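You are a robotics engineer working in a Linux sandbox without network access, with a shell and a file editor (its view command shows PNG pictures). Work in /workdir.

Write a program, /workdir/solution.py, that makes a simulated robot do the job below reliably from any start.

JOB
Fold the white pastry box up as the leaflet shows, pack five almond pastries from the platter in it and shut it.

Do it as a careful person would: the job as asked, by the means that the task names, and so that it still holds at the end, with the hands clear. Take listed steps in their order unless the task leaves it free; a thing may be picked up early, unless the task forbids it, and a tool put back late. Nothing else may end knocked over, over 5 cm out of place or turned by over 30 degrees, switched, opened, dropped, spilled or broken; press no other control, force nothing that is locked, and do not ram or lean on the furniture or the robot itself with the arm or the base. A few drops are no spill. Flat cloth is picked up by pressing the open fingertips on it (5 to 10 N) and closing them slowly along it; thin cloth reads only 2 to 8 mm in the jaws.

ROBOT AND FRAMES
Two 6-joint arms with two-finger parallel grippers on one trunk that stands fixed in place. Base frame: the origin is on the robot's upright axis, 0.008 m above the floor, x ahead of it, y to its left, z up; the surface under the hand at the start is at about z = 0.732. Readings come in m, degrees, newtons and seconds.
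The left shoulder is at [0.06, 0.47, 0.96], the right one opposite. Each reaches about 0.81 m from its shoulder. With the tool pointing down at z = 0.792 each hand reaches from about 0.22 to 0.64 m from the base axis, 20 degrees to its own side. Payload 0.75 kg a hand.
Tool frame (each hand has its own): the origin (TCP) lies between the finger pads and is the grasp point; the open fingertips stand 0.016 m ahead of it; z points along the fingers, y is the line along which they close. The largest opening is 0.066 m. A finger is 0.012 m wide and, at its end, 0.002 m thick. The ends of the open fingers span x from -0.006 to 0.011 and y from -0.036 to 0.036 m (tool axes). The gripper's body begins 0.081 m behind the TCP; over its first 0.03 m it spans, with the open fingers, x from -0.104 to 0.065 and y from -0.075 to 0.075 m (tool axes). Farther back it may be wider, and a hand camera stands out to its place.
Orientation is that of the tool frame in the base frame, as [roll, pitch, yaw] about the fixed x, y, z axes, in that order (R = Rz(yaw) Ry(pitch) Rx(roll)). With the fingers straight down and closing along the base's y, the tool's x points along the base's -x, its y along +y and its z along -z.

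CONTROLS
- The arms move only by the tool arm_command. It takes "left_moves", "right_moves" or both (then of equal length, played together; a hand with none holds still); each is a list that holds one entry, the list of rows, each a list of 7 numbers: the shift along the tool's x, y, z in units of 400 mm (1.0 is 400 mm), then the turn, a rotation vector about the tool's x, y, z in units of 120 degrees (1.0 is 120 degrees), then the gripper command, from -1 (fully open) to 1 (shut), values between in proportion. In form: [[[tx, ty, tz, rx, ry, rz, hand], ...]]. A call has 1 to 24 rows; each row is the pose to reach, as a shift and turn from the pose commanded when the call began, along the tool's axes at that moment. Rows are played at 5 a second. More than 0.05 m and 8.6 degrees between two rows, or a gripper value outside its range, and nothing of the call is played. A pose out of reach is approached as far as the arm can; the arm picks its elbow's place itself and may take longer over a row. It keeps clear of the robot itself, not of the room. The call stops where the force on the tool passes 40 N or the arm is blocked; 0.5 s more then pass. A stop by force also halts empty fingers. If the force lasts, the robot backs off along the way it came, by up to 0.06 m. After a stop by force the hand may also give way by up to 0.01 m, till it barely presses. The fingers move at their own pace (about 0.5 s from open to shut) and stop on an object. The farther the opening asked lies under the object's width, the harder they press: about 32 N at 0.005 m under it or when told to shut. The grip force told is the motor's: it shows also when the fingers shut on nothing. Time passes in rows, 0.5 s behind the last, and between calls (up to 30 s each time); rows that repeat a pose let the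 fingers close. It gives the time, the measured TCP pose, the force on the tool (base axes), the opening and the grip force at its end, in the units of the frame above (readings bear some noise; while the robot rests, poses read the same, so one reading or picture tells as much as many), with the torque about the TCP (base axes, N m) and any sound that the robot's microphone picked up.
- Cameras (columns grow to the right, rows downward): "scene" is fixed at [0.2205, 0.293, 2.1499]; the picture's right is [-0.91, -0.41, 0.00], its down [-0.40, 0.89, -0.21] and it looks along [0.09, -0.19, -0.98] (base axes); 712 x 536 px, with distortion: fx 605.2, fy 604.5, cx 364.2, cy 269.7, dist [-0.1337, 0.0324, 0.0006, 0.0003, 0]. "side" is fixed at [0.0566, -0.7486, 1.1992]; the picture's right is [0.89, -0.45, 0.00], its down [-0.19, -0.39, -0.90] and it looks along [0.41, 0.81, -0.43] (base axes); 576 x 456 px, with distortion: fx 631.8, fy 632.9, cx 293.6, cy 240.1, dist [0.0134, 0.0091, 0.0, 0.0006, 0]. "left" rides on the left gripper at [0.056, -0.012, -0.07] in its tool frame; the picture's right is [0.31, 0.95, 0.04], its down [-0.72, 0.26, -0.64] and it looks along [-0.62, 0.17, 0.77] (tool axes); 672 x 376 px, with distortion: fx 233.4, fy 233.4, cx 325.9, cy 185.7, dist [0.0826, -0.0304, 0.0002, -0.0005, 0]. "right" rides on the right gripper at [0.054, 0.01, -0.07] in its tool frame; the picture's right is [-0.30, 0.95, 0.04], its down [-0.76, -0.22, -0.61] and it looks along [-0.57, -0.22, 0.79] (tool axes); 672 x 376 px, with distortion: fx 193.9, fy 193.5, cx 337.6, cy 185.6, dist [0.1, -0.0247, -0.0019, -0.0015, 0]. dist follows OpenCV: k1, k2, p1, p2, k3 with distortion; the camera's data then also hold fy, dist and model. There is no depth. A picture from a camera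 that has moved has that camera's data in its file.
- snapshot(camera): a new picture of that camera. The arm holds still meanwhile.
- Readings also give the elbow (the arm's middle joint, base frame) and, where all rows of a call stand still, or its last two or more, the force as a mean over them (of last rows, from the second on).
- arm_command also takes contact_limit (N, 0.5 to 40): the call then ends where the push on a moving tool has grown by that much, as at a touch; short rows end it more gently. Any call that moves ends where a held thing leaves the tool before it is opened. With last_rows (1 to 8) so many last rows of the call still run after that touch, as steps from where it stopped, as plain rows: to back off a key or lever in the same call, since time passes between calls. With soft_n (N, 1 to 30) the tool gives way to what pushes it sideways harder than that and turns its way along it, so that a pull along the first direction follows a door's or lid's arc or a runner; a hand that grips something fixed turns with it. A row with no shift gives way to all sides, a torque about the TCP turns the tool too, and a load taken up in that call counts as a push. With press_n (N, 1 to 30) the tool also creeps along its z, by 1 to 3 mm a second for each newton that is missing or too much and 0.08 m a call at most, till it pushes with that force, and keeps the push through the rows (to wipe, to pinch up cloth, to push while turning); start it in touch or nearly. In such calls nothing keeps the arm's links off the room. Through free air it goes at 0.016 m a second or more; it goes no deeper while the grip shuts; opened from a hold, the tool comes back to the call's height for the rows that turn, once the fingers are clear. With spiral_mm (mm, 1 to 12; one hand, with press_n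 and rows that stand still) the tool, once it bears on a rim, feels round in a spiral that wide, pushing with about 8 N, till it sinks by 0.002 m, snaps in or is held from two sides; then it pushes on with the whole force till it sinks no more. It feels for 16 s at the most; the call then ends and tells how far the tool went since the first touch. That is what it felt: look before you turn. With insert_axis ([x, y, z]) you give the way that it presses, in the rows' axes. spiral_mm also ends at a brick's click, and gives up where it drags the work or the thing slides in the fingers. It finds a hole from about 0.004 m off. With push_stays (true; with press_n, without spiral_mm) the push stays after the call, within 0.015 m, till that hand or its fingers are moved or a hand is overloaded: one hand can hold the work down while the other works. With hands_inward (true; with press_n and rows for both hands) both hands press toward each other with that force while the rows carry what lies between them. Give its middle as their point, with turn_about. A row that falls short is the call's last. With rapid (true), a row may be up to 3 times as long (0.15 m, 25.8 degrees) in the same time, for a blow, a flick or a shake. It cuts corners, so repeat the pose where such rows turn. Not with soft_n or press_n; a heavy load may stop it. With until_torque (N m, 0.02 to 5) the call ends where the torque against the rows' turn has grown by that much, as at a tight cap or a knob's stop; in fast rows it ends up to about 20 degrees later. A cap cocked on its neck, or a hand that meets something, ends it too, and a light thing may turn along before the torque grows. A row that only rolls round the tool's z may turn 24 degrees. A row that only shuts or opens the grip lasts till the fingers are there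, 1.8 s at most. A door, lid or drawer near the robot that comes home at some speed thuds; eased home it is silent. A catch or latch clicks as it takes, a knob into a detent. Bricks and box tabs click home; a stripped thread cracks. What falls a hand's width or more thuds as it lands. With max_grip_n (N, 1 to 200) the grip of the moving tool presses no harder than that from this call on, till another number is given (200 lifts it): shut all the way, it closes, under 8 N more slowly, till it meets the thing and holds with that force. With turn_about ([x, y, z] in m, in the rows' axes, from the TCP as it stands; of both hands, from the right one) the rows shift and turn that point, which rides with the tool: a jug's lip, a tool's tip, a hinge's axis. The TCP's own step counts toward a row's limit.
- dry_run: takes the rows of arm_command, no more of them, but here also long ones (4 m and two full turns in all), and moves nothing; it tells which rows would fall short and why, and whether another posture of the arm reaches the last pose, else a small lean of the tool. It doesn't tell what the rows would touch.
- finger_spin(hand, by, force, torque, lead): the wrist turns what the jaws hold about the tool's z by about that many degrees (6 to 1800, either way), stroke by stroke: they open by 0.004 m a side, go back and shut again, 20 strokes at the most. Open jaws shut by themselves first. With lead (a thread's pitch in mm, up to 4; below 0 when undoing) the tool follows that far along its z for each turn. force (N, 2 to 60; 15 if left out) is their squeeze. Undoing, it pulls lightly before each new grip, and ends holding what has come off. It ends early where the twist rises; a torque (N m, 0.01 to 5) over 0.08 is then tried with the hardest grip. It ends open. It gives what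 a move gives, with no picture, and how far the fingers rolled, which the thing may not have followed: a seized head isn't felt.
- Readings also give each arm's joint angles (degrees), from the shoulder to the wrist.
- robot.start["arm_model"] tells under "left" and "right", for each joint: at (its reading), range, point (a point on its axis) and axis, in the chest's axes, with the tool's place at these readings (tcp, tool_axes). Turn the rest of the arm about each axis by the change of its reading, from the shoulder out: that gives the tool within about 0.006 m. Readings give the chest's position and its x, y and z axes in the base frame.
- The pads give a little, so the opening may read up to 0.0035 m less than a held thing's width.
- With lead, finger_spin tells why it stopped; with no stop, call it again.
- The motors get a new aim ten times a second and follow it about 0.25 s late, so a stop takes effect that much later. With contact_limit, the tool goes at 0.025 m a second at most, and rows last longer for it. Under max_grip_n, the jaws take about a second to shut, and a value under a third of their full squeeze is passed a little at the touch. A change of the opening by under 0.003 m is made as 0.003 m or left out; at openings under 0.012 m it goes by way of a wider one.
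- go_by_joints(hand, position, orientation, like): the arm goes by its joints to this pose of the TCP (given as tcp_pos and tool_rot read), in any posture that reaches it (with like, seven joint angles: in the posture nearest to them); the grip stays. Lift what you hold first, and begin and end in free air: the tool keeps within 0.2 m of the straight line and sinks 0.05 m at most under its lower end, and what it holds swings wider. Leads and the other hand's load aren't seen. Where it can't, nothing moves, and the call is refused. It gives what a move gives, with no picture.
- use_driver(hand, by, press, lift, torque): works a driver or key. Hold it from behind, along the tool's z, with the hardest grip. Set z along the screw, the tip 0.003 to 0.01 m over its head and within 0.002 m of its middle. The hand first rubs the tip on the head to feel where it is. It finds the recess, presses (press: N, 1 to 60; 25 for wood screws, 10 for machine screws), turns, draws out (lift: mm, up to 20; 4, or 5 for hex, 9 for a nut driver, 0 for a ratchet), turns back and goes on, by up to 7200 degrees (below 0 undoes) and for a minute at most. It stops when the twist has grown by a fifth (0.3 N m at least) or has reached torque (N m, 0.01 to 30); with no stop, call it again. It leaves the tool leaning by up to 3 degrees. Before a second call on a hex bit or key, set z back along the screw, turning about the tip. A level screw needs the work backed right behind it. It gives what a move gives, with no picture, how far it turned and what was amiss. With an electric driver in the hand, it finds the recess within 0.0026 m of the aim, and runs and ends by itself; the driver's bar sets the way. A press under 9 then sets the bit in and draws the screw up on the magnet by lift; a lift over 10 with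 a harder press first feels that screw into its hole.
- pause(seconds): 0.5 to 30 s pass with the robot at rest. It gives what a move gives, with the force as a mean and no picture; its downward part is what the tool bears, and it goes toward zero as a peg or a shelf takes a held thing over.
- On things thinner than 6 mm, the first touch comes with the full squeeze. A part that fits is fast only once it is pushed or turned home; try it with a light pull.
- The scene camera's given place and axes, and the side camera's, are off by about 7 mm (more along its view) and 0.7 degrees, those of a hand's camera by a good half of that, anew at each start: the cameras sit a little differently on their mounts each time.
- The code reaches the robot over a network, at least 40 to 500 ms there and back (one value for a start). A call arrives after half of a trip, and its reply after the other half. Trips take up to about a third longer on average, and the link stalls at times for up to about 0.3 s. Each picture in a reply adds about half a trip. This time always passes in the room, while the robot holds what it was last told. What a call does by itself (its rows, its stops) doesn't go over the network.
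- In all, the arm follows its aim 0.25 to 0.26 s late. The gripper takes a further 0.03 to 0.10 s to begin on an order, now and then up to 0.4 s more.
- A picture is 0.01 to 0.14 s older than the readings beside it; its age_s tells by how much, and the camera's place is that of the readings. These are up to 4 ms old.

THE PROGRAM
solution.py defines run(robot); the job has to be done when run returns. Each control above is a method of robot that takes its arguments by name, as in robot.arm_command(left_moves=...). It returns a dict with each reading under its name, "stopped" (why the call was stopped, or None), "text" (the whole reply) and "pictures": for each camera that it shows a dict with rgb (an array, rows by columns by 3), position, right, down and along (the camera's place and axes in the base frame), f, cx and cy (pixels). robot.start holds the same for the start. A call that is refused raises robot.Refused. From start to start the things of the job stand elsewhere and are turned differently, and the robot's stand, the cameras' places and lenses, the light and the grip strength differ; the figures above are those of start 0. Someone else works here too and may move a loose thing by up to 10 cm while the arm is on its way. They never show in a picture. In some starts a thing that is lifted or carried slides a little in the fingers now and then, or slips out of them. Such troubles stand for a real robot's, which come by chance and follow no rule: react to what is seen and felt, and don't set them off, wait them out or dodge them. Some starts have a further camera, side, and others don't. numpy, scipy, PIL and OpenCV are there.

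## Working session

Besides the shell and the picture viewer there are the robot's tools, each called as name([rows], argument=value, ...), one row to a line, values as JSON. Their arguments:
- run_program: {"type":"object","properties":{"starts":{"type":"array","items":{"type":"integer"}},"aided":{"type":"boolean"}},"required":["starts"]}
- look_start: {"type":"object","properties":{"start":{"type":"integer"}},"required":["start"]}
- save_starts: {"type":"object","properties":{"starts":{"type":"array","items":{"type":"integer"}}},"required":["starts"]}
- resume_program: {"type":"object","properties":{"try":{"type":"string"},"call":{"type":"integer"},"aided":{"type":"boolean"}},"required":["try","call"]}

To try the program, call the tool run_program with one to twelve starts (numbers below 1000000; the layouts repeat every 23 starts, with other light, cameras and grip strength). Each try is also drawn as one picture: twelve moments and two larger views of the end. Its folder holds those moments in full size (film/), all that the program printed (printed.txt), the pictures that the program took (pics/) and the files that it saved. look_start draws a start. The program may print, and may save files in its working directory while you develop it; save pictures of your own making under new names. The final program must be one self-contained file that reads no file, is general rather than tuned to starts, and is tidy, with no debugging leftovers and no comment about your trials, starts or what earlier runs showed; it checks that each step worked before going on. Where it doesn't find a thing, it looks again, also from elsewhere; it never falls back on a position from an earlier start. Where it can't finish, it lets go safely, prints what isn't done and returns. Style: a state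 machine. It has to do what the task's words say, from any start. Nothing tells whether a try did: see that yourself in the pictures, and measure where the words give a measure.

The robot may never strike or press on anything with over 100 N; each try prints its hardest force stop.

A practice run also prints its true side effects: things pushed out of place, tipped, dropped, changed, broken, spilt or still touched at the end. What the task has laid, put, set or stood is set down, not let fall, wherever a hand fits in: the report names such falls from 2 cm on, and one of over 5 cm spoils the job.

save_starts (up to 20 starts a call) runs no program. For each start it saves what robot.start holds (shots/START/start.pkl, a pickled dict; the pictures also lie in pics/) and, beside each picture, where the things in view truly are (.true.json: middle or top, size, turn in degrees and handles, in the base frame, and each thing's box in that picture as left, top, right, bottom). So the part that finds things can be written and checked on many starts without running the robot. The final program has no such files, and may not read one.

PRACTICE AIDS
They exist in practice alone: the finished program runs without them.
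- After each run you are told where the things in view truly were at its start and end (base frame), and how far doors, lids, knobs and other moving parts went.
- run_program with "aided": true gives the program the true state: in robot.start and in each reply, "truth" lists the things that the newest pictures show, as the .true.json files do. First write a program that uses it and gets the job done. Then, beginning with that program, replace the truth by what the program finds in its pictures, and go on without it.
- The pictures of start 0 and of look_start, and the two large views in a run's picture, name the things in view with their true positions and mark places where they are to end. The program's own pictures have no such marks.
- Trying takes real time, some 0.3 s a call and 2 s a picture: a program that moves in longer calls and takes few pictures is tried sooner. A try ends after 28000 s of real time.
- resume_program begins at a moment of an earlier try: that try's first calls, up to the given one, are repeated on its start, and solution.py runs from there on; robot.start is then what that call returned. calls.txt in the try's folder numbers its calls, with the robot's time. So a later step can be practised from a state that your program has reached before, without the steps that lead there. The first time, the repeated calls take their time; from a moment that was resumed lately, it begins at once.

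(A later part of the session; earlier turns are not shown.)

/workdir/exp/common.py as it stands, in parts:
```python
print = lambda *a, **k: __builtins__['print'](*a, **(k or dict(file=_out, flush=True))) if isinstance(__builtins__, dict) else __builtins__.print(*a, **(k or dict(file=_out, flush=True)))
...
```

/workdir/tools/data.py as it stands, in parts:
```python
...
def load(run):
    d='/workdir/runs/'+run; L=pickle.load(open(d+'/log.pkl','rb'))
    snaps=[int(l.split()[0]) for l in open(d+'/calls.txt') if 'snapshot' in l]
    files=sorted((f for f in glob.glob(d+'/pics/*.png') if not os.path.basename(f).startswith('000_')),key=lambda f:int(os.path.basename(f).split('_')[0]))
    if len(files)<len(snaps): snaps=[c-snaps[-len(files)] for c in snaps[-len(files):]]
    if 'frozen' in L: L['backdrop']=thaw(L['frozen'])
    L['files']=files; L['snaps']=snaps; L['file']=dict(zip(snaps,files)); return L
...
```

```bash
cd /workdir && cat src/pack.py && cat exp/grip.py && head -c 5000 runs/080_start55/out.txt
```

```text
class Packer(Folder):
    """Moves the pastries into the box."""

    def __init__(self, robot):
        super().__init__(robot)
        self.pastries, self.pulled = [], np.zeros(3)

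    def slots(self):
        """Places in the box, in the order of packing: one along the back wall and four side by side before it."""
        return [Pastry(self.box.pose @ frame(turn(UP, yaw), (u, v, HALF + Pastry.HEIGHT / 2)))
                for u, v, yaw in [(0, 0.058, 0)] + [(u, -0.02, 90) for u in np.linspace(0.066, -0.066, PASTRIES - 1)]]

    def plan_packing(self):
        """Tasks that stand for setting the pastries down."""
        first, far, *_, near = self.slots()
        return [Task(self.right, [F], 0.045, 30) for F in (first.hold(18), far.hold(0), near.hold(0))]

    def overhead_views(self):
        """One after another: the scene camera's view, and steep views of the box and of the platter from the right hand."""
        arm = self.right
        self.park(*self.arms)
        view = self.confirm()
        self.locate_platter(view)
        yield view
        for pose in (self.box.pose, self.platter[0]):
            for slope, heading in itertools.product((85, 70, 55), range(90, -270, -30)):
                q = self.sighting(arm, pose[:3, 3], heading, slope, 0.25, 0)
                if q is not None and self.ease(arm, [q], OPEN, self.box.blocks(), True, self.aside(arm)) == 1:
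                    self.travel(arm, q)
                    self.take(self.robot.pause(seconds=0.5))
                    yield self.look(arm.name)
                    break

    def find_pastries(self):
        found, middle = [], (self.box.pose[:3, 3] + self.platter[0][:3, 3]) / 2
        for view in self.overhead_views():
            expected = [pastry for pastry in self.pastries if not any(pastry.lies_at(other) for other in found)]
            found = Crust(view, self.box, self.platter).search(found, expected, middle)
            if len(found) == PASTRIES:
                break
        self.pastries = found

    def packed(self, pastry):
        """Whether the pastry lies in the box, clear of where the wings and the flap go."""
        u, v, _ = apply(inv(self.box.pose), pastry.skin()).T
        return np.abs(u).max() < 0.101 and v.min() > -0.081 and v.max() < 0.092

    def inside(self, pastry):
        return (np.abs(apply(inv(self.box.pose), pastry.pose[:3, 3])[:2]) < (0.11, 0.1)).all()

    def free_beside(self, pastry, others):
        """How far it is free on each side of the pastry, below 0 if its own place isn't. A wall counts as closer for its height."""
        free = []
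        for side in (-1, 1):
            points = apply(pastry.pose, np.outer(side * np.arange(0, 0.14, 0.001), (0, 1, 0)))
            clear = [np.cumprod(outside(other.pose, Pastry.HALF, points) > 0).sum() / 1000 - Pastry.WIDTH / 2 for other in others]
            wall = np.cumprod(np.abs(outside(self.box.pose @ shift(0, 0.05, 0), (0.112, 0.137), points)) > 0.003).sum() / 1000
            free.append(min([max(0, wall - Pastry.WIDTH / 2) / 3, *clear]))
        return vec(*free)

    @staticmethod
    def tilts(free):
        """The tilts of the closing line at which the lower finger's back keeps within the free room."""
        return [tilt for tilt in (0, 10, -10, 18, -18, 26, -26)
                if abs(tilt) <= 10 or 0.002 + 0.015 * np.tan(np.radians(abs(tilt) + 24)) < free[int(tilt < 0)]]

    def plan_transfer(self, arm, n, k):
        """The best task that takes pastry n to slot k: its worth, its ease and the task."""
        pastry, others, options = self.pastries[n], self.pastries[:n] + self.pastries[n + 1:], []
        free, level, best = self.free_beside(pastry, others), self.box.pose[2, 3] + 0.088, (-99.0, -99.0, None)
        by_rim = np.abs(outside(*self.platter, apply(pastry.pose, [(0, -0.024, 0), (0, 0.024, 0)]))) < 0.013
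        room = np.clip(free / 2, 0.002, 0.008 - 0.004 * by_rim)
        for slot in (Pastry(self.slots()[k].pose @ frame(turn(UP, yaw))) for yaw in (0, 180)):
            there = self.free_beside(slot, others)
            options += [(abs(first) / 60 + abs(first - last) / 90, first, slot.rolled(last - first))
                        for first in self.tilts(free) for last in self.tilts(there) if abs(first - last) <= 30 and min(there) > -0.008]
        for cost, tilt, slot in sorted(options, key=lambda option: option[0]):
            if best[0] < 0.9 - cost:
                pick, place = (thing.hold(tilt, 0.005 * by_rim) for thing in (pastry, slot))
                over = [shift((level - F[2, 3]) * UP) @ F for F in (pick, place)]
                rise = room[int(tilt < 0)] * abs(sin(tilt)) + 0.002 * by_rim.any()
                beside = shift(rise * UP) @ pick @ shift(0, (room[1] - room[0]) / 2, 0)
                task = Task(arm, [beside, pick, *over, place], Pastry.WIDTH + room.sum(), 40, -0.05 * pick[:3, 2])
                worth, ease, _ = self.choose(task, least=0)
                best = max(best, (worth - cost, ease, task), key=lambda option: option[0])
        return best

    def next_transfer(self):
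        """The task, the pastry and the slot that come next, or None.

        A slot beyond the right hand's reach is filled by the left, with a pastry that was laid in a later slot.
        """
        places = [next((k for k, slot in enumerate(self.slots()) if pastry.lies_at(slot) and self.packed(pastry)), PASTRIES)
                  for pastry in self.pastries]

        def urgency(n):
            return self.inside(self.pastries[n]), np.linalg.norm(self.pastries[n].pose[:3, 3] - self.right.chain.shoulder)

        for n in sorted(range(len(places)), key=urgency, reverse=True):
            for k in sorted(set(range(places[n])) - set(places)):
                _, ease, task = max((self.plan_transfer(arm, n, k) for arm in self.arms), key=lambda option: option[0])
                if ease > 0.2:
                    return task, n, k

    def pull_platter(self):
        """Draw the platter nearer, because what is left on it lies out of reach."""
        pose, half = self.platter
        if not any(outside(pose, half, pastry.pose[:3, 3]) < 0 for pastry in self.pastries) or np.linalg.norm(self.pulled) > 0.1:
            raise Trouble("no further pastry is in sight and in reach")
        points = apply(pose, [(*half * xy, 0) for xy in itertools.product(np.linspace(-1, 1, 25), repeat=2)])
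        for swing in (0, 20, -20, 40, -40):
            move = 0.04 * turn(UP, swing) @ unit((self.right.chain.shoulder - pose[:3, 3]) * (1, 1, 0))
            if self.backdrop.bears((points + move)[:, :2]).mean() > 0.85 and clearance(specks(points + move), self.box.blocks()) > 0.005:
                return self.move_platter(move)
        raise Trouble("there is no room to draw the platter nearer")

    def move_platter(self, move):
        """Pinch the platter's rim where that is nearest to the right shoulder, and slide it."""
        arm, (pose, half) = self.right, self.platter
        way = apply(inv(pose), arm.chain.shoulder)[:2] / half
        across = np.eye(3)[np.abs(way).argmax()]
        point = way / np.abs(way).max() * (half - np.where(across[:2], 0.002, 0.025))
        F = pose @ frame(tool_axes(-UP, across), (*point, -0.002))
        self.press(Task(arm, [F, shift(move) @ F], 0.036, 30), 3); self.note('rim', arm)
        self.play(Path(arm).to(gap=0, rows=5).to()); self.note('pinched', arm)
        self.check_grip(arm, "platter's rim", most=0.014)
        self.play(Path(arm).to(shift(move) @ F, step=0.005).to()); self.note('slid', arm)
        self.pulled = self.pulled + move
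        self.withdraw(arm, 0.024)

    def push_off(self, side, point):
        """Slide a finger down the inside of a side wall, and push away the pastry that lies against it at this point."""
        H = self.box.crease(side)
        along = np.clip(apply(inv(H), point)[0], -0.055, 0.055)
        frames = [straddle(H, tip, 0, 0.036, along) for tip in (
            (-0.008, 0.04), (-0.001, 0.036), (-0.001, 0.022), (-0.007, 0.016), (-0.018, 0.014), (-0.013, 0.018))]
        path = self.approach(Task(self.left, frames, 0.036, 30, 0.04, False))
        for F in frames:
            path.to(F, rows=4)
        self.play(path); self.note('pushed', self.left)
        self.withdraw(self.left)

    def pack_one(self):
        """Bring a hand over the next pastry, look at it from there, and move it."""
        for pastry in filter(self.inside, self.pastries):
            u = apply(inv(self.box.pose), pastry.skin())[:, 0]
            if np.abs(u).max() > 0.101:
                return self.push_off("far side" if u.mean() > 0 else "near side", pastry.skin()[np.abs(u) > 0.098].mean(0))
        transfer = self.next_transfer()
        if transfer is None:
            return self.pull_platter()
        task, n, k = transfer
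        self.play(self.approach(task, alone=False))
        found, seen = Crust(self.look(task.arm.name), self.box, self.platter).refit(self.pastries)
        self.pastries[n] = found[n]
        task = self.plan_transfer(task.arm, n, k)[2]
        if not seen[n] or task is None:
            raise Trouble("the pastry is not where it was")
        self.note(f'slot {k} {task.arm.name} gap {task.gap:.3f} tilt {np.degrees(np.arcsin([task.frames[2][2, 1], task.frames[-1][2, 1]])).round()}')
        self.move_pastry(task)
        self.pastries[n] = self.slots()[k]

    def move_pastry(self, task):
        """Take a pastry with a light grip, carry it low over the front wall and set it down."""
        arm, (_, beside, pick, high, over, place) = task.arm, task.frames
        self.play(self.approach(task, alone=False).to(beside @ shift(0, 0, -0.008), step=0.012).to(beside, rows=3).to()); self.note('at', arm)
        short = arm.tips[2, 3] - beside[2, 3]
        for rise in short * (short > 0.004) + vec(0, 0.002, 0.004):
            self.play(Path(arm).to(gap=0).to(shift(rise * UP) @ pick, rows=4).to(rows=3), max_grip_n=4); self.note('grip', arm)
            if arm.gap < 0.0345:
                break
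        self.check_grip(arm, "pastry", 0.018, 0.044)
        pick, high, over, place = (shift(rise * UP) @ F for F in (pick, high, over, place))
        self.play(Path(arm).to(high, step=0.015).to(over, step=0.03).to()); self.note('carried', arm)
        self.check_grip(arm, "pastry", 0.018, 0.044)
        try:
            self.confirm()
        except Trouble:
            self.set_down(arm, high, pick)
            raise
        self.set_down(arm, over, place)

    def set_down(self, arm, over, place):
        self.play(Path(arm).to(over, step=0.03).to(shift(0.008 * UP) @ place, step=0.012).to(place, rows=3).to()); self.note('down', arm)
        self.play(Path(arm).to(gap=arm.gap + 0.007).to(rows=3), max_grip_n=200)
        self.play(Path(arm).to(place @ shift(0, 0, -0.02), step=0.007).to(over, step=0.02))
def main(x):
    x.calibrate(); x.find_pastries(); x.things.pop(); arm = x.right; rng = np.random.default_rng(int(1e5 * abs(x.table)))
    def size(p):
        x.s.snapshot(camera='right'); t = min((t for t in x.s.all if t['name'] == 'almond pastry'), key=lambda t: np.linalg.norm(t['centre'] - p.pose[:3, 3]), default=None)
        return t and t['size']
    for j, p in enumerate(sorted(x.pastries, key=lambda p: np.linalg.norm(p.pose[:3, 3] - arm.chain.shoulder))):
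        tasks = [Task(arm, [F], 0.05, 40, -0.05 * F[:3, 2]) for F in (p.hold(t, np.zeros(2)) for t in (0, 10, -10, 18, -18))]
        task = max(tasks, key=lambda t: min(.5, x.choose(t)[1])); pick = shift((.002 + .008 * abs(task.frames[1][2, 1])) * UP) @ task.frames[1]
        if x.choose(task)[1] < .2: continue
        x.play(x.approach(task, alone=False).to(pick, step=.012).to(), max_grip_n=200); P('R', json.dumps([j, 0, 0, 0, 0, 0, 0, size(p)]))
        for force in np.concatenate([rng.permutation([1.5, 2.5, 4]) for _ in range(4)]):
            release, lift, g0 = rng.choice([200, force]), int(rng.integers(2)), arm.gap
            x.play(Path(arm).to(gap=0).to(rows=7), max_grip_n=force); a = arm.gap; f = arm.grip
            if lift: x.play(Path(arm).to(shift(.025 * UP) @ pick, step=.015).to(rows=8).to(pick, step=.01).to())
            x.play(Path(arm).to(gap=rng.uniform(.042, .052)).to(rows=9), max_grip_n=release)
            P('R', json.dumps([j, force, release, lift, g0, a, f, size(p)]))
        x.withdraw(arm)
calib error [ 0.2 -3.4  0.6  0.6]
 84 pastries 0 -10,-438 -73,-475 76,-391 128,-357 173,-306
R [0, 0, 0, 0, 0, 0, 0, [0.096, 0.033, 0.025]]
   ! 90 stopped in row 14 (right hand): the force on the tool passed its limit at 57 N (the readings are from after the stop); the commanded pose is now the measured one
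Traceback (most recent call last):
  File "solution.py", line 2714, in run
    try: x = X(robot); x.mock and setattr(robot, "x", x); main(x)
                                                          ~~~~^^^
  File "solution.py", line 2729, in main
    if lift: x.play(Path(arm).to(shift(.025 * UP) @ pick, step=.015).to(rows=8).to(pick, step=.01).to())
             ~~~~~~^^^^^^^^^^^^^^^^^^^^^^^^^^^^^^^^^^^^^^^^^^^^^^^^^^^^^^^^^^^^^^^^^^^^^^^^^^^^^^^^^^^^^
  File "solution.py", line 2699, in play
    try: super().play(*paths, **k)
         ~~~~~~~~~~~~^^^^^^^^^^^^^
  File "solution.py", line 495, in play
    raise Trouble(amiss)
<run_path>.Trouble: stopped in row 14 (right hand): the force on the tool passed its limit at 57 N (the readings are from after the stop); the commanded pose is now the measured one
```

```bash
cd /workdir && sed -n 84,92p runs/080_start55/calls.txt; ls runs/080_start55; python3 - <<'E'
import pickle
L=pickle.load(open('runs/080_start55/log.pkl','rb')) if __import__('os').path.exists('runs/080_start55/log.pkl') else None
print(type(L), len(L) if L else None)
if L:
    for e in L[-8:]:
        print({k:(v if not isinstance(v,(list,dict)) or len(str(v))<200 else '...') for k,v in e.items()} if isinstance(e,dict) else str(e)[:900])
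E
```

```text
84 111.3 s snapshot
85 117.8 s go_by_joints
86 117.9 s snapshot
87 120.4 s arm_command
88 120.5 s snapshot
89 127.5 s arm_command
90 130.8 s arm_command
calls.txt
film
film.png
log.pkl
out.txt
pics
printed.txt
solution.py
<class 'dict'> 13Traceback (most recent call last):
  File "<stdin>", line 5, in <module>
KeyError: slice(-8, None, None)
```

View /workdir/runs/080_start55/film.png

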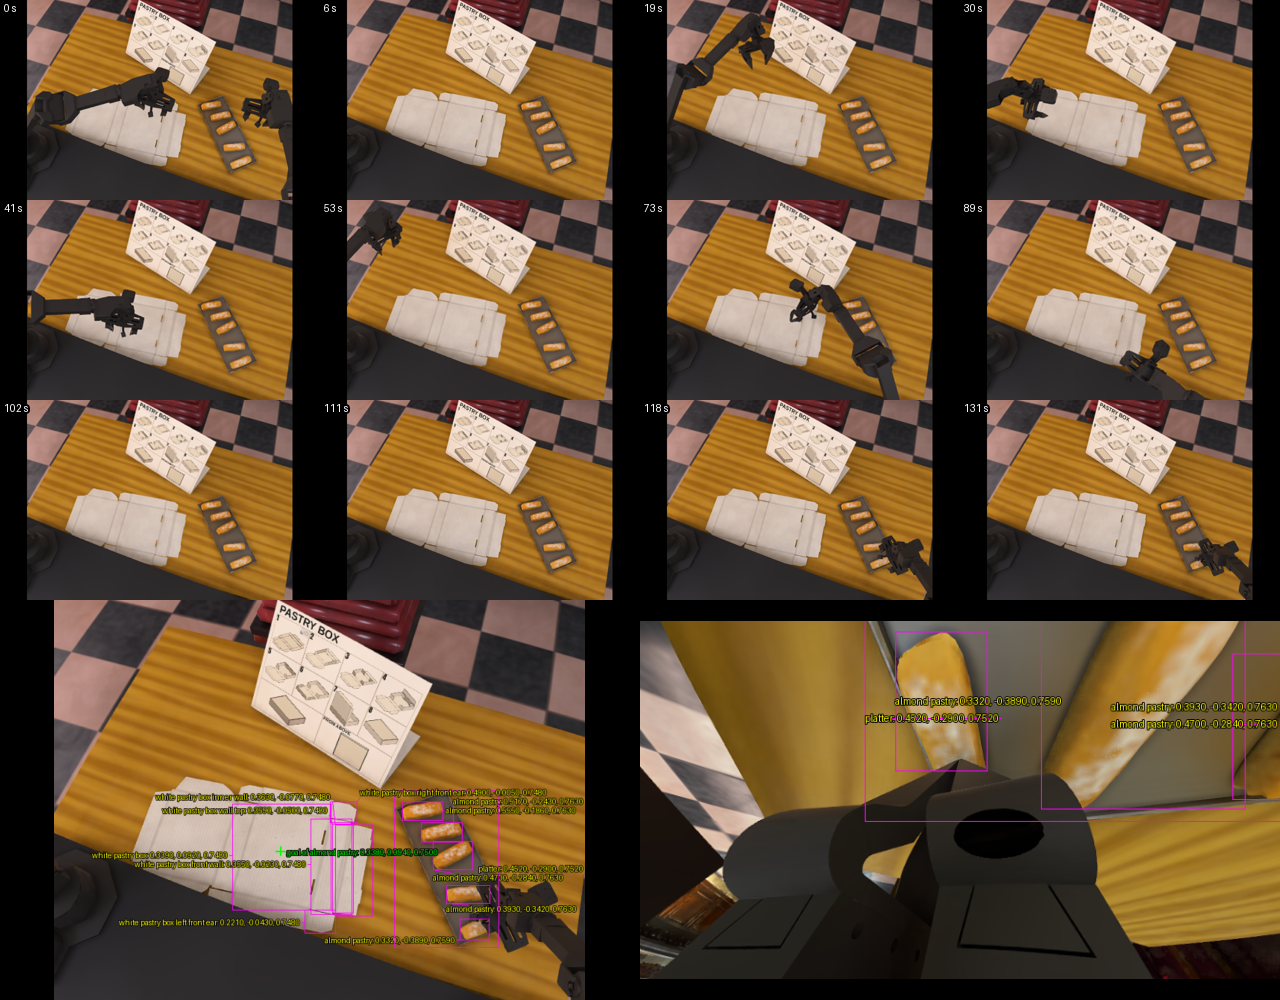

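```bash
cd /workdir && cat src/base.py src/arm.py src/job.py src/dev.py exp/common.py exp/all.py
```

```text
import collections
import contextlib
import enum
import itertools
import re

import numpy as np
import cv2
from scipy import ndimage, optimize
from scipy.spatial.transform import Rotation

HANDS = ("left", "right")
TIP = 0.016
OPEN = 0.066
UP = np.array([0.0, 0.0, 1.0])
DOWN = np.diag([-1.0, 1.0, -1.0])


def vec(*a):
    return np.array(a, float)


def unit(v):
    return v / np.linalg.norm(v)


def turn(axis, degrees):
    x, y, z = unit(np.asarray(axis, float))
    K, a = np.array([[0, -z, y], [z, 0, -x], [-y, x, 0]]), np.radians(degrees)[..., None, None]
    return np.eye(3) + np.sin(a) * K + (1 - np.cos(a)) * K @ K


def rotvec(R):
    return Rotation.from_matrix(R).as_rotvec(degrees=True)


def yaw_of(T):
    return np.degrees(np.arctan2(T[1, 0], T[0, 0]))


def frame(R=np.eye(3), p=(0, 0, 0)):
    T = np.zeros((*R.shape[:-2], 4, 4))
    T[..., :3, :3], T[..., :3, 3], T[..., 3, 3] = R, p, 1
    return T


def inv(T):
    return frame(T[:3, :3].T, -T[:3, :3].T @ T[:3, 3])


def apply(T, P):
    return np.asarray(P, float) @ T[:3, :3].T + T[:3, 3]


def about(point, axis, degrees):
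    R = turn(axis, degrees)
    return frame(R, np.asarray(point) - R @ np.asarray(point))


def shift(*p):
    return frame(p=np.ravel(p))


def blend(A, B, t):
    R = A[:3, :3] @ Rotation.from_rotvec(t * rotvec(A[:3, :3].T @ B[:3, :3]), degrees=True).as_matrix()
    return frame(R, (1 - t) * A[:3, 3] + t * B[:3, 3])


def tool_axes(z, y):
    z = unit(np.asarray(z, float))
    y = unit(y - z * np.dot(y, z))
    return np.column_stack([np.cross(y, z), y, z])


def sin(degrees):
    return np.sin(np.radians(degrees))


def cos(degrees):
    return np.cos(np.radians(degrees))


def motion(x):
    """A turn (rotation vector, degrees) and a shift (mm) as a frame."""
    return frame(Rotation.from_rotvec(x[:3], degrees=True).as_matrix(), np.asarray(x[3:]) / 1000)


def amounts(T):
    return np.r_[rotvec(T[:3, :3]), 1000 * T[:3, 3]]


class Trouble(Exception):
    """A step did not work out."""


class Arm:
    """One arm: its calibration, its last command, its last reading, and the postures that the robot has barred."""

    STIFFNESS = vec(3.0, 4.0, 3.5, 2.0, 2.5, 0.5)
    HAND = vec([3, 3, -8, 8], [3, -3, -8, 8], [1, 9, -34, 14], [1, -9, -34, 14], [0, 13, -66, 21], [0, -13, -66, 21],
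               [0, -57, -114, 28], [0, -25, -117, 30], [0, 25, -117, 30], [0, 57, -114, 28], [55, 0, -94, 22],
               [-86, 0, -128, 33], [-48, 0, -138, 22], [0, 0, -150, 36], [0, 0, -190, 32]) / 1000

    def __init__(self, name, start):
        self.name = name
        self.chain = Chain(start["arm_model"][name], frame(np.array(start["chest axes"]).T, start["chest position"]))
        self.offset, self.grasp, self.barred = np.zeros(6), np.eye(4), []
        self.read(start)
        self.mount = self.told_mount = inv(self.chain.forward(self.q)) @ View(start["pictures"][name]).pose
        self.aim_gap = self.gap
        self.assume(self.q)

    def read(self, reply):
        R = Rotation.from_euler("xyz", reply[self.name + "_tool_rot"], degrees=True).as_matrix()
        angles = np.array(reply[self.name + "_joint angles"])[Chain.USED]
        q = self.chain.inverse(frame(R, reply[self.name + "_tcp_pos"]) @ shift(0, 0, TIP), angles)
        self.q = angles if q is None or np.abs(q - angles).max() > 1.5 else q
        self.gap = reply[self.name + "_finger_gap"]
        self.grip = reply[self.name + "_finger_force"]
        self.force = np.array(reply[self.name + "_ft_force"])

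    def assume(self, q):
        """Take q as what the motors are now told."""
        self.told, self.wanted = q.copy(), self.q.copy()
        self.slack, self.trim = np.full(6, 0.5), np.zeros(6)
        self.aim, self.aim_push = self.tips, np.zeros(3)

    @property
    def pose(self):
        return self.chain.forward(self.q + self.offset)

    @property
    def tips(self):
        """The frame that the steps are planned in: between the fingertips, y closing, z going in."""
        return self.pose @ inv(self.grasp)

    def tcp(self, q):
        """The tool's pose as the robot itself reckons it."""
        return self.chain.forward(q) @ shift(0, 0, -TIP)

    def angles(self, T):
        q = self.chain.inverse(T)
        return None if q is None else q - self.offset

    def margin(self, q):
        """Degrees to the nearest joint limit or to a stretched elbow or wrist; negative out of reach."""
        if q is None:
            return -90.0
        return min((q - self.chain.range[:, 0]).min(), (self.chain.range[:, 1] - q).min(), q[4] - 8, q[2] - 22)

    def is_barred(self, postures):
        return any((np.abs(postures - q).max(1) < 5).any() for q in self.barred)

    def balls(self, q, gap):
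        """Balls (x, y, z, radius) that fill out the fingers (the first six), the hand and the forearm."""
        links = self.chain.links(np.asarray(q) + self.offset)
        hand = self.HAND + np.outer([1, -1] * 3 + [0] * (len(self.HAND) - 6), (0, gap / 2, 0, 0))
        parts = ((links[5] @ self.chain.home, hand),
                 (links[2], np.c_[np.linspace(self.chain.points[2], self.chain.points[4], 6), [0.045] * 6]))
        centres = np.concatenate([P[:, :3] @ T[..., :3, :3].swapaxes(-1, -2) + T[..., None, :3, 3] for T, P in parts], -2)
        radii = np.concatenate([P[:, 3:] for _, P in parts])
        return np.concatenate([centres, np.broadcast_to(radii, (*centres.shape[:-1], 1))], -1)

    def lag(self, q):
        """How far friction leaves each joint off its command, going up and going down."""
        shoulder, elbow = self.chain.weight(q)
        return (vec(-0.15, 0.2, 0.25 * elbow - 0.85, -0.3, -0.3, -0.3),
                vec(0.15, 0.25 * shoulder + 0.55, 0.3 * elbow - 0.1, 0.3, 0.3, 0.3))

    def command(self, T, push):
        """Motor angles that bring the tool to T with the given push, allowing for friction."""
        q = self.angles(T @ self.grasp)
        if self.margin(q) < -4 or np.abs(q - self.wanted).max() > 90:
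            self.assume(self.told)
            raise Trouble(f"a pose is out of the {self.name} arm's reach")
        self.slack = np.clip(self.slack - (q - self.wanted) / 0.12, 0, 1)
        rising, falling = self.lag(q)
        self.wanted, self.aim, self.aim_push = q, T, push
        load = self.chain.jacobian(q)[:3].T @ push / self.STIFFNESS
        slack = 0.5 + (self.slack - 0.5) * np.interp(-push[2], (0, 10), (1.0, 0.45))
        q = q - rising - slack * (falling - rising) + load + self.trim
        return np.clip(q, self.chain.range[:, 0] + 0.5, self.chain.range[:, 1] - 0.5)


class Path:
    """Steps (pose, finger gap, push) for one arm, five a second."""

    def __init__(self, arm):
        self.arm, self.steps = arm, []

    @property
    def end(self):
        return self.steps[-1] if self.steps else (self.arm.aim, self.arm.aim_gap, self.arm.aim_push)

    def to(self, T=None, gap=None, push=None, step=0.035, degrees=7.0, rows=1):
        A, gap0, push0 = self.end
        T, gap = A if T is None else T, gap0 if gap is None else gap
        push = push0 if push is None else np.asarray(push, float) * np.ones(3)
        rows = int(np.ceil(max(rows, np.linalg.norm(T[:3, 3] - A[:3, 3]) / step,
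                               np.linalg.norm(rotvec(A[:3, :3].T @ T[:3, :3])) / degrees)))
        for t in np.arange(1, rows + 1) / rows:
            self.steps.append((blend(A, T, t), gap0 + t * (gap - gap0), push0 + t * (push - push0)))
        return self

    def through(self, frames, **pace):
        for T in frames:
            self.to(T, **pace)
        return self


class Rig:
    """Both arms and the cameras."""

    def __init__(self, robot):
        self.robot = robot
        self.left, self.right = self.arms = [Arm(name, robot.start) for name in HANDS]
        self.heard = ""

    def take(self, reply):
        for arm in self.arms:
            arm.read(reply)
        self.heard += " ".join(line for line in reply["text"].split("\n") if line.startswith("heard"))
        return reply

    def rows(self, arm, goals):
        """Rows that take the arm through these motor angles and finger gaps."""
        home, rows = inv(arm.tcp(arm.told)), []
        for goal in goals:
            D = home @ arm.tcp(goal[:6])
            rows.append([*(D[:3, 3] / 0.4).tolist(), *(rotvec(D[:3, :3]) / 120).tolist(),
                         float(np.clip(1 - 2 * goal[6] / OPEN, -1, 1))])
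        arm.told, arm.aim_gap = goals[-1, :6], goals[-1, 6]
        return [rows]

    def filled(self, arms, goals):
        """The goals, with more between those that are over a row apart."""
        out = [np.array([np.r_[arm.told, arm.aim_gap] for arm in arms])]
        for goal in goals:
            steps = [amounts(inv(arm.tcp(a[:6])) @ arm.tcp(b[:6])) for arm, a, b in zip(arms, out[-1], goal)]
            parts = max(max(np.linalg.norm(step[:3]) / 7.8, np.linalg.norm(step[3:]) / 46) for step in steps)
            out.extend(np.linspace(out[-1], goal, int(parts) + 2)[1:])
        return np.array(out[1:])

    def play(self, *paths, **options):
        """Play the paths together, and go on where what is between the fingers gives way."""
        arms, count = [path.arm for path in paths], max(len(path.steps) for path in paths)
        steps = zip(*(path.steps + [path.end] * (count - len(path.steps)) for path in paths))
        goals = np.array([[np.r_[arm.command(T, push), gap] for arm, (T, gap, push) in zip(arms, step)] for step in steps])
        while len(goals):
            goals, done = self.filled(arms, goals), 24
            moves = {arm.name + "_moves": self.rows(arm, goals[:done, k]) for k, arm in enumerate(arms)}
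            try:
                reply = self.take(self.robot.arm_command(**moves, **options))
                amiss = "an arm fell short of its aim" if "out of reach" in reply["text"] else reply["stopped"]
            except self.robot.Refused as refusal:
                amiss = str(refusal)
            if amiss and "left the tool" in amiss:
                row = re.search(r"in row (\d+)", amiss)
                done = int(row.group(1)) if row else done
                for arm in arms:
                    arm.told = arm.q
            elif amiss:
                for arm in arms:
                    arm.assume(arm.q)
                    arm.barred += [arm.q] * ("fell short" in amiss)
                raise Trouble(amiss)
            goals = goals[done:]

    def jump(self, arm, q):
        """Go straight to these joint angles, which also makes the command known exactly.

        The robot would take a way of its own if the tool strayed far from a straight line, so wide swings go in parts.
        """
        way = arm.tcp(np.linspace(arm.q, q, 20))[:, :3, 3]
        stray = np.linalg.norm(np.cross(way - way[0], unit(way[-1] - way[0] + 1e-6)), axis=1).max()
        if stray > 0.16 or way[:, 2].min() < way[[0, -1], 2].min() - 0.04:
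            for part in ((arm.q + q) / 2, q):
                self.jump(arm, part)
            return
        told = q - np.where(q > arm.q, *arm.lag(q))
        tcp = arm.tcp(told)
        try:
            reply = self.take(self.robot.go_by_joints(
                hand=arm.name, position=tcp[:3, 3].tolist(), like=np.insert(told, 2, 0).tolist(),
                orientation=Rotation.from_matrix(tcp[:3, :3]).as_euler("xyz", degrees=True).tolist()))
        except self.robot.Refused:
            return self.glide(arm, q)
        arm.assume(arm.q if reply["stopped"] else told)
        if reply["stopped"]:
            raise Trouble(str(reply["stopped"]))

    def glide(self, arm, q):
        """Go straight to these joint angles by rows; they stay barred if that fails."""
        arm.barred.append(q)
        path = Path(arm)
        for posture in np.linspace(arm.q, q, int(np.abs(q - arm.q).max() / 5) + 2):
            path.to(arm.chain.forward(posture + arm.offset) @ inv(arm.grasp), push=0)
        self.play(path)
        arm.barred.pop()


class State(enum.Enum):
    """The steps of the job, each with the number of turns that it may take."""

    SURVEY = ("finding the flat box", 4)
    SIDES = ("folding the sides up", 45)
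    EARS = ("folding the ears in", 24)
    FRONT = ("raising the front wall", 10)
    CREASE = ("bending the inner wall", 10)
    LOCK = ("locking the inner wall", 24)
    WINGS = ("folding the wings and the flap", 20)
    LID = ("raising the lid", 16)
    PACK = ("packing the pastries", 24)
    SHUT = ("shutting the box", 14)
    DONE = ("", 1)


class Job(Packer):
    """The state machine. In each turn, a state does the next thing that the box is seen to lack, or hands on."""

    def __init__(self, robot):
        super().__init__(robot)
        self.state, self.turns, self.presses = State.SURVEY, collections.Counter(), 0

    def run(self):
        try:
            while self.state is not State.DONE and self.turns[self.state] < self.state.value[1] and self.turn():
                self.turns[self.state] += 1
        finally:
            self.let_go(self.right, self.left)
            self.attempt(self.park, *self.arms)
            if self.state is not State.DONE:
                print("Not done:", ", ".join(state.value[0] for state in list(State)[list(State).index(self.state):-1]))

    def turn(self):
        """One turn of the present state, and a look at what came of it; tells whether the job can go on."""
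        drags = self.drags
        following = self.attempt(getattr(self, "on_" + self.state.name.lower() + "_state"))
        self.drags *= self.drags > drags
        self.state = following or self.state
        return following or self.state is State.SURVEY or any(self.attempt(look) for look in (self.watch, self.search, self.search))

    def attempt(self, action, *arguments):
        """The result of the action, or None if the box had to be moved first or something went wrong."""
        try:
            return action(*arguments)
        except Cramped as cramped:
            self.attempt(self.drag, *cramped.args)
        except Trouble as trouble:
            print(f"While {self.state.value[0]}: {trouble}")
            self.let_go(self.right, self.left)

    def on_survey_state(self):
        self.calibrate()
        return State.SIDES

    def on_sides_state(self):
        angles = self.box.angles
        sides = [side for side in ("near", "far") if angles[side + " side"] < (80 if self.strokes[side + " side"] < 2 else 74)
                 or not self.strokes[side + " side"]]
        if self.box.reversed and len(sides) < 2:
            return self.turn_round(max(self.box.standing_sides, key=angles.get))
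        for side in sorted(sides, key=lambda side: angles[side + " side"] + angles[side + " back ear"] < 10):
            wall, ear = side + " side", side + " back ear"
            try:
                if angles[wall] > 12:
                    return self.press_over(wall) if angles[wall] > 60 else self.turn_up(wall, 139, 0 if angles[wall] < 45 else -12)
                return self.raise_by_ear(side) if angles[ear] > 10 else self.lift_ear(ear)
< truncated lines 369-371 >
...:
            raise Stuck("there is no room for the hand")
        return State.EARS

    def on_ears_state(self):
        for name in ("far back ear", "near back ear", "near front ear", "far front ear"):
            if self.box.angles[name] < 74:
                return self.twist_ear(name)
        return State.FRONT

    def on_front_state(self):
        return self.raise_front() if self.box.angles["front"] < 30 else State.CREASE

    def on_crease_state(self):
        return self.crease_front() if self.box.angles["rim"] + self.box.angles["inner"] < 42 else State.LOCK

    def on_lock_state(self):
        if not self.box.locked:
            self.heard, self.presses = "", 0
            return self.lock_front()
        if self.presses >= (1 if self.heard.count("click") >= 2 else 3):
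            return State.WINGS
        self.seat_front()
        self.presses += 1

    def on_wings_state(self):
        angles = self.box.angles
        strokes = [(name, *rest) for name, least, *rest in (("far wing", 45, 140, 3), ("near wing", 45, 140, 3), ("flap", 40, 98, 1))
                   if angles[name] < least]
        if strokes:
            return self.fold_lid(strokes)
        for name in ("near wing", "far wing"):
            if self.strokes[name] < (3 if angles[name] < 87 else 1):
                return self.press_over(name)
        return State.LID

    def on_lid_state(self):
        if self.box.angles["back"] > 34:
            return State.PACK
        if self.box.angles["back"] > 12:
            return self.stand_lid()
        raising, shutting = self.plan_raising(), self.plan_shutting()
        for tasks in ([*self.plan_packing(), *raising, *shutting], [*raising, *shutting], raising):
            try:
                self.make_room(*tasks)
            except Stuck:
                continue
            return self.lift_lid()
        raise Stuck("there is no room for the hands")

    def on_pack_state(self):
        self.find_pastries()
        full = sum(map(self.packed, self.pastries)) == PASTRIES
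        if full and not self.pulled.any():
            return State.SHUT
        if not full:
            with contextlib.suppress(Stuck):
                self.make_room(*self.plan_packing())
        platter = self.things.pop()
        try:
            self.move_platter(-self.pulled) if full else self.pack_one()
        finally:
            self.things.append(platter)

    def on_shut_state(self):
        return self.shut_lid() if self.box.angles["back"] + self.box.angles["lid"] < 172 else State.DONE


def run(robot):
    Job(robot).run()


import pickle, json, time, traceback
np.set_printoptions(precision=4, suppress=True, linewidth=160)
_out = open('out.txt', 'w')
def P(*a): print(*a, file=_out, flush=True)
def I(x): return ','.join(str(int(round(v))) for v in x)
def mm(x): return (np.asarray(x) * 1000).round(1)

class Spy:
    def __init__(s, robot):
        s.r = robot; s.start = robot.start; s.Refused = robot.Refused; s.n = 0; s.T = {}; s.all = []; s.upd(robot.start)
    def upd(s, o):
        s.o = {**s.__dict__.get("o", {}), **o}; s.now = {}; s.all = o.get('truth') or []
        for t in s.all:
            if 'box' in t['name']: s.T[t['name'][17:]] = t; s.now[t['name'][17:]] = t
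        for k, t in list(s.now.items()):
            side = k.split(' ')[0] + ' side'
            if k.endswith('ear') and side not in s.now and '' in s.T:
                a = np.array(t['axis']); a = a * np.sign(a[2] + 1e-9); y = s.T['']['yaw']
                if a[2] > .1: s.T[side] = dict(now=float(np.degrees(np.arctan2(a[2], (a[0] * cos(y) + a[1] * sin(y)) * (1 if 'right' in k else -1)))))
    def __getattr__(s, name):
        def f(**kw):
            o = getattr(s.r, name)(**kw); s.n += 1; s.upd(o)
            extra = [l for l in o['text'].split('\n') if l and not l.startswith(('stops so', 'time_s', 'left_', 'right_', 'chest', 'left joints', 'right joints'))]
            if extra and name != 'snapshot': P('   !', s.n, *extra)
            return o
        return f
    def box(s):
        t = s.T['']; yaw = t['yaw']
        if 'left side' in s.now and 'right side' in s.now:
            d = np.array(s.now['right side']['pivot']) - s.now['left side']['pivot']; yaw = np.degrees(np.arctan2(d[1], d[0]))
        return frame(turn(UP, yaw), t['centre'])
    def angles(s):
        last = s.__dict__.setdefault('last', {}); new = {k: t['now'] for k, t in sorted(s.T.items()) if abs(t.get('now', 0) - last.get(k, 0)) > 1.4}; last.update(new)
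        return ' '.join(f"{''.join(w[0] for w in k.split())}={a:.0f}" for k, a in new.items())
    def say(s, tag, B, *arms):
        b = s.T.get(''); bs = f"B{I(s.box()[:3,3]*1000)} {b['yaw']:.0f}/{b['tilt']}" if b else ''
        P(f'{s.n:3d} {tag}', *[f"{a.name[0]}{I((inv(B)@a.tips)[:3,3]*1000)} e{I(B[:3,:3].T@(a.tips[:3,3]-a.aim[:3,3])*1000)} F{I(a.force)} g{a.gap*1000:.0f}/{a.grip:.0f}" for a in arms],
          bs * (bs != s.__dict__.get('bs')), s.angles()); s.bs = bs

def D6(x): return frame(Rotation.from_rotvec(x[:3], degrees=True).as_matrix(), np.array(x[3:]) / 1000)

NAMES = {'front wall': 'front', 'wall top': 'rim', 'inner wall': 'inner', 'back wall': 'back', 'lid': 'lid', 'lid flap': 'flap'}
for _a, _b in (('left', 'near'), ('right', 'far')):
    for _c, _d in (('side', 'side'), ('front ear', 'front ear'), ('back ear', 'back ear'), ('lid wing', 'wing')): NAMES[f'{_a} {_c}'] = f'{_b} {_d}'
def true_box(s, z=None):
    box = Box(s.box(), {NAMES[k]: t['now'] for k, t in s.T.items() if k in NAMES})
    A = [(apply(inv(box.pose), box.crease(NAMES[k])[:3, 3]), t['pivot']) for k, t in s.now.items() if k in NAMES] + [(np.zeros(3), s.T['']['centre'])]
    if len(A) > 3:
        a, b = (np.array([complex(*x[i][:2]) for x in A]) for i in (0, 1))
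        r = ((b - b.mean()) * (a - a.mean()).conj()).sum(); r /= abs(r); c = b.mean() - r * a.mean()
        box.pose = frame(turn(UP, np.degrees(np.angle(r))), (c.real, c.imag, box.pose[2, 3]))
    if z and s.T['']['centre'][2] > z + .006:
        a, b = (np.array([x[i] for x in A]) for i in (0, 1)); R = Rotation.align_vectors(b - b.mean(0), a - a.mean(0))[0].as_matrix()
        box.pose = frame(R, b.mean(0) - R @ a.mean(0))
    elif z: box.pose[2, 3] = z
    return box

print = lambda *a, **k: __builtins__['print'](*a, **(k or dict(file=_out, flush=True))) if isinstance(__builtins__, dict) else __builtins__.print(*a, **(k or dict(file=_out, flush=True)))
def logged(f):
    def g(x, *a, **k):
        P(f'{x.s.n:3d} t{x.s.o.get("time_s",0):.0f} >>', f.__name__, *[v if isinstance(v, str) else f'{I(v[:2,3]*1000)}/{rotvec(v[:3,:3])[2]:.0f}' for v in (a[:1] if f.__name__ != 'drag' else [a[2], a[1] or '']) if isinstance(v, str) or isinstance(v, np.ndarray) and v.ndim == 2]); x.last = f.__name__ + ' ' + (a[0] if a and isinstance(a[0], str) else '')
        return f(x, *a, **k)
    return g
def freeze(o): return ('obj', type(o).__name__, {k: freeze(v) for k, v in o.__dict__.items() if k != 'view' and (k == 'top' or getattr(v, 'size', 0) < 5000)}) if hasattr(o, '__dict__') else o
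def thaw(f):
    if not (isinstance(f, tuple) and len(f) == 3 and isinstance(f[0], str)): return f
    o = object.__new__(globals()[f[1]]); o.__dict__.update({k: thaw(v) for k, v in f[2].items()}); return o
class X(Job):
    def __init__(x, robot):
        x.s = Spy(robot); x.log = []; x.last = ''; x.views = []; x.bias = np.eye(4); x.misfit = 0; x.mock = 'Mock' in str(robot)
        if 'arm_model' not in robot.start or not all(c in robot.start.get('pictures', {}) for c in ('scene', *HANDS)):
            x.s.start = dict(robot.start); x.s.start['arm_model'] = MODEL
            x.s.start['pictures'] = {h: x.s.snapshot(camera=h)['pictures'][h] for h in ('scene', *HANDS)}
        if x.mock: Crust.__init__ = lambda *a: None; Crust.refit = lambda s, ps: (ps, [True] * 5)
        super().__init__(x.s); x.L = x.left; x.R = x.right
        if robot.start['time_s'] > 1: x.restore()
    def restore(x):
        import base64, zlib
        p = x.lenses['scene'].pose[:3, 3]; L = min(pickle.loads(zlib.decompress(base64.b64decode(STATES))), key=lambda L: 1e4 * np.abs(L['eye'] - p).max() + abs(L['time'] - x.s.r.start['time_s'])); e = L['entry']
        for k in ('origin', 'table', 'things', 'leaflet', 'platter', 'scene_mount', 'bias'): setattr(x, k, L[k])
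        x.windows = {h: cv2.resize(w.astype(np.float32), (672, 376)) for h, w in L['windows'].items()}
        for a, c in zip(x.arms, L['arms']): a.offset, a.mount, a.told_mount = c; a.assume(a.q)
        for k, c in L['palettes'].items(): x.palettes[k] = Palette.__new__(Palette); x.palettes[k].wood, x.palettes[k].card = c
        x.backdrop = thaw(L['backdrop']); x.backdrop.things = x.things; x.box = Box(*e['fit']); x.seen = dict(x.box.angles); x.state = State[e['state']] if e['state'] != 'SURVEY' else State.SIDES
        x.heard, x.presses, x.pastries = e['heard'], e['presses'], [Pastry(p) for p in e['pastries']]; x.strokes.update(e.get('strokes', {})); x.frozen = L['backdrop']; x.attempt(x.watch)
    def look(x, camera):
        if x.mock and x.things: return None
        v = super().look(camera); v.camera = camera; v.call = x.s.n; v.truth = x.s.all; x.views = (x.views + [v])[-4:]; return v
    def calibrate(x):
        if x.mock:
            x.park(*x.arms); x.find_blank(); x.J = about(x.box.pose[:3, 3], UP, x.s.r.J[2]) @ shift(*x.s.r.J[:2], 0); D = x.J @ true_box(x.s).pose @ inv(x.box.pose); x.box = Box(x.J @ true_box(x.s).pose); x.origin = x.box.pose; x.table = x.origin[2, 3] - HALF; x.things = [(u @ inv(D), a, b) for u, a, b in x.things]; x.leaflet = x.things[:-1]; x.platter = (D @ x.platter[0], x.platter[1]); x.backdrop.bears = lambda p, f=x.backdrop.bears: f(apply(inv(D), np.c_[p, [x.table] * len(p)])[:, :2])
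            w = np.zeros((376, 672), np.float32); w[5:150, 5:-5] = 1; w[150:-5, 300:400] = 1; x.windows = dict(left=w, right=w); return
        super().calibrate()
        if AIDED: x.bias = true_box(x.s).pose @ inv(x.box.pose); P('calib error', amounts(inv(true_box(x.s).pose) @ x.box.pose).round(1)[2:])
        x.views = []; x.frozen = freeze(x.backdrop); x.dump('calib', x.box)
    def dump(x, kind, guess, **more):
        x.log.append(dict(call=x.s.n, state=x.state.name, last=x.last, kind=kind, guess=(guess.pose, dict(guess.angles)), fit=(x.box.pose, dict(x.box.angles)), heard=x.heard, strokes=dict(x.strokes), time=x.s.o.get('time_s', 0), presses=x.presses, gap=x.R.gap, platter=x.platter,
                          pastries=[p.pose for p in x.pastries], views=[(v.camera, v.call, v.pose, v.truth) for v in x.views], tips=[a.tips for a in x.arms], **more)); x.views = []
        pickle.dump(dict(log=x.log, frozen=x.frozen, eye=x.lenses['scene'].pose[:3, 3], origin=x.origin, table=x.table, things=x.things, leaflet=x.leaflet, platter=x.platter, scene_mount=x.scene_mount, bias=x.bias, windows={k: (w[::8, ::8] > .5) for k, w in x.windows.items()},
                         palettes={k: (p.wood, p.card) for k, p in x.palettes.items()}, arms=[(a.offset, a.mount, a.told_mount) for a in x.arms]), open('log.pkl', 'wb'))
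    def track(x, views):
        if x.mock: return
        guess, seen, now, more = x.box.bent({}), dict(x.seen), {}, {}
        try: super().track(views)
        finally:
            S = lambda n: ''.join(w[0] for w in n.split()) if ' ' in n else n
            if AIDED:
                for v in views: x.s.upd(dict(truth=v.truth)); now.update(x.s.now)
                x.s.upd(dict(truth=list(now.values()))); box = true_box(x.s, (x.bias @ x.origin)[2, 3]); fresh = [NAMES[k] for k in now if k in NAMES]
                fresh += [n.split()[0] + ' side' for n in fresh if n.endswith('ear') and box.angles[n.split()[0] + ' side'] > 7]
                more = dict(box=(inv(x.bias) @ box.pose, {n: (box if n in fresh else x.box).angles[n] for n in PANELS}), fresh=fresh)
                x.note(f'see m{x.misfit:.3f} d{I(amounts(inv(box.pose) @ x.bias @ x.box.pose)[2:5])}' + ''.join(f' {S(n)}{x.box.angles[n] - box.angles[n]:+.0f}' for n in set(fresh) if abs(x.box.angles[n] - box.angles[n]) > 4.5))
            else: P(f'{x.s.n:3d} see m{x.misfit:.3f} B{I(x.box.pose[:2, 3] * 1000)} {rotvec(x.box.pose[:3, :3])[2]:.0f}', *[f'{S(n)}={a:.0f}' for n, a in x.box.angles.items() if abs(a - seen[n]) > 3])
            x.views = views; x.dump('track', guess, seen=seen, misfit=x.misfit, **more)
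    def confirm(x):
        if x.mock: return
        x.views = []
        try: return super().confirm()
        finally: v = x.views; x.dump('confirm', x.box); x.views = v if x.state.name == 'PACK' and np.abs(x.R.q - x.PARK).max() < 9 else []
    def compare(x, kind):
        T = [t for v in x.views for t in v.truth if t['name'] == 'almond pastry']; out = []
        for p in x.pastries:
            t = min(T, key=lambda t: np.linalg.norm(t['centre'] - p.pose[:3, 3]), default=None); D = t and inv(frame(turn(UP, t['yaw']), t['centre'])) @ x.bias @ p.pose
            out.append(I(mm(apply(inv(x.box.pose), p.pose[:3, 3]))[:2]) + (f"({I(mm(D[:2, 3]))}/{(rotvec(D[:3, :3])[2] + 90) % 180 - 90:.0f}{'T%d' % t['tilt'] * (t['tilt'] > 4)})" if t and np.abs(D[:2, 3]).max() < .025 else ''))
        P(f'{x.s.n:3d} {kind}', len(x.views), *out); x.dump(kind, x.box)
    def find_pastries(x):
        if x.mock: x.park(*x.arms); x.pastries = x.pastries or [Pastry(x.J @ frame(turn(UP, t['yaw']), t['centre'])) for t in x.s.r.pastries]; return
        super().find_pastries(); x.compare('pastries')
    def move_pastry(x, task):
        x.views = x.views[-1:]; x.mock or x.compare('hover'); super().move_pastry(task)
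    def note(x, tag, *arms):
        if tag == 'carried' and not x.mock: x.views = []; x.look(arms[0].name); x.dump('carried', x.box)
        if (not x.mock or 'slot' in tag) and not tag.startswith('sight ['): x.s.say(tag, x.box.pose, *arms)
    def play(x, *paths, **k):
        try: super().play(*paths, **k)
        except Trouble as t:
            if 'a pose is out' in str(t):
                for p in paths:
                    qs = [p.arm.angles(s[0] @ p.arm.grasp) for s in p.steps]; P('   reach', [f'{f.name}:{f.lineno}' for f in traceback.extract_stack()[-3:-1]], I(p.arm.q), [q is not None and I(q) for q in qs[::4]][-4:])
            raise
    def peek(x):
        for c in ('scene', 'side', 'left') * (not x.mock):
            with contextlib.suppress(Exception): x.s.snapshot(camera=c)
        x.note('peek')
    def go(x, tag, *paths, **k): x.play(*paths, **k); x.note(tag, *[p.arm for p in paths])
for _n in 'lift_ear raise_by_ear turn_up twist_ear drag turn_round raise_front crease_front lock_front seat_front take_front fold_aloft press_over lift_lid stand_lid move_platter move_pastry shut_lid'.split(): setattr(X, _n, logged(getattr(X, _n)))

def run(robot):
    global AIDED; AIDED = 'truth' in robot.start
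    try: x = X(robot); x.mock and setattr(robot, "x", x); main(x)
    except Exception: P(traceback.format_exc()[-900:])
def main(x): x.run()
```

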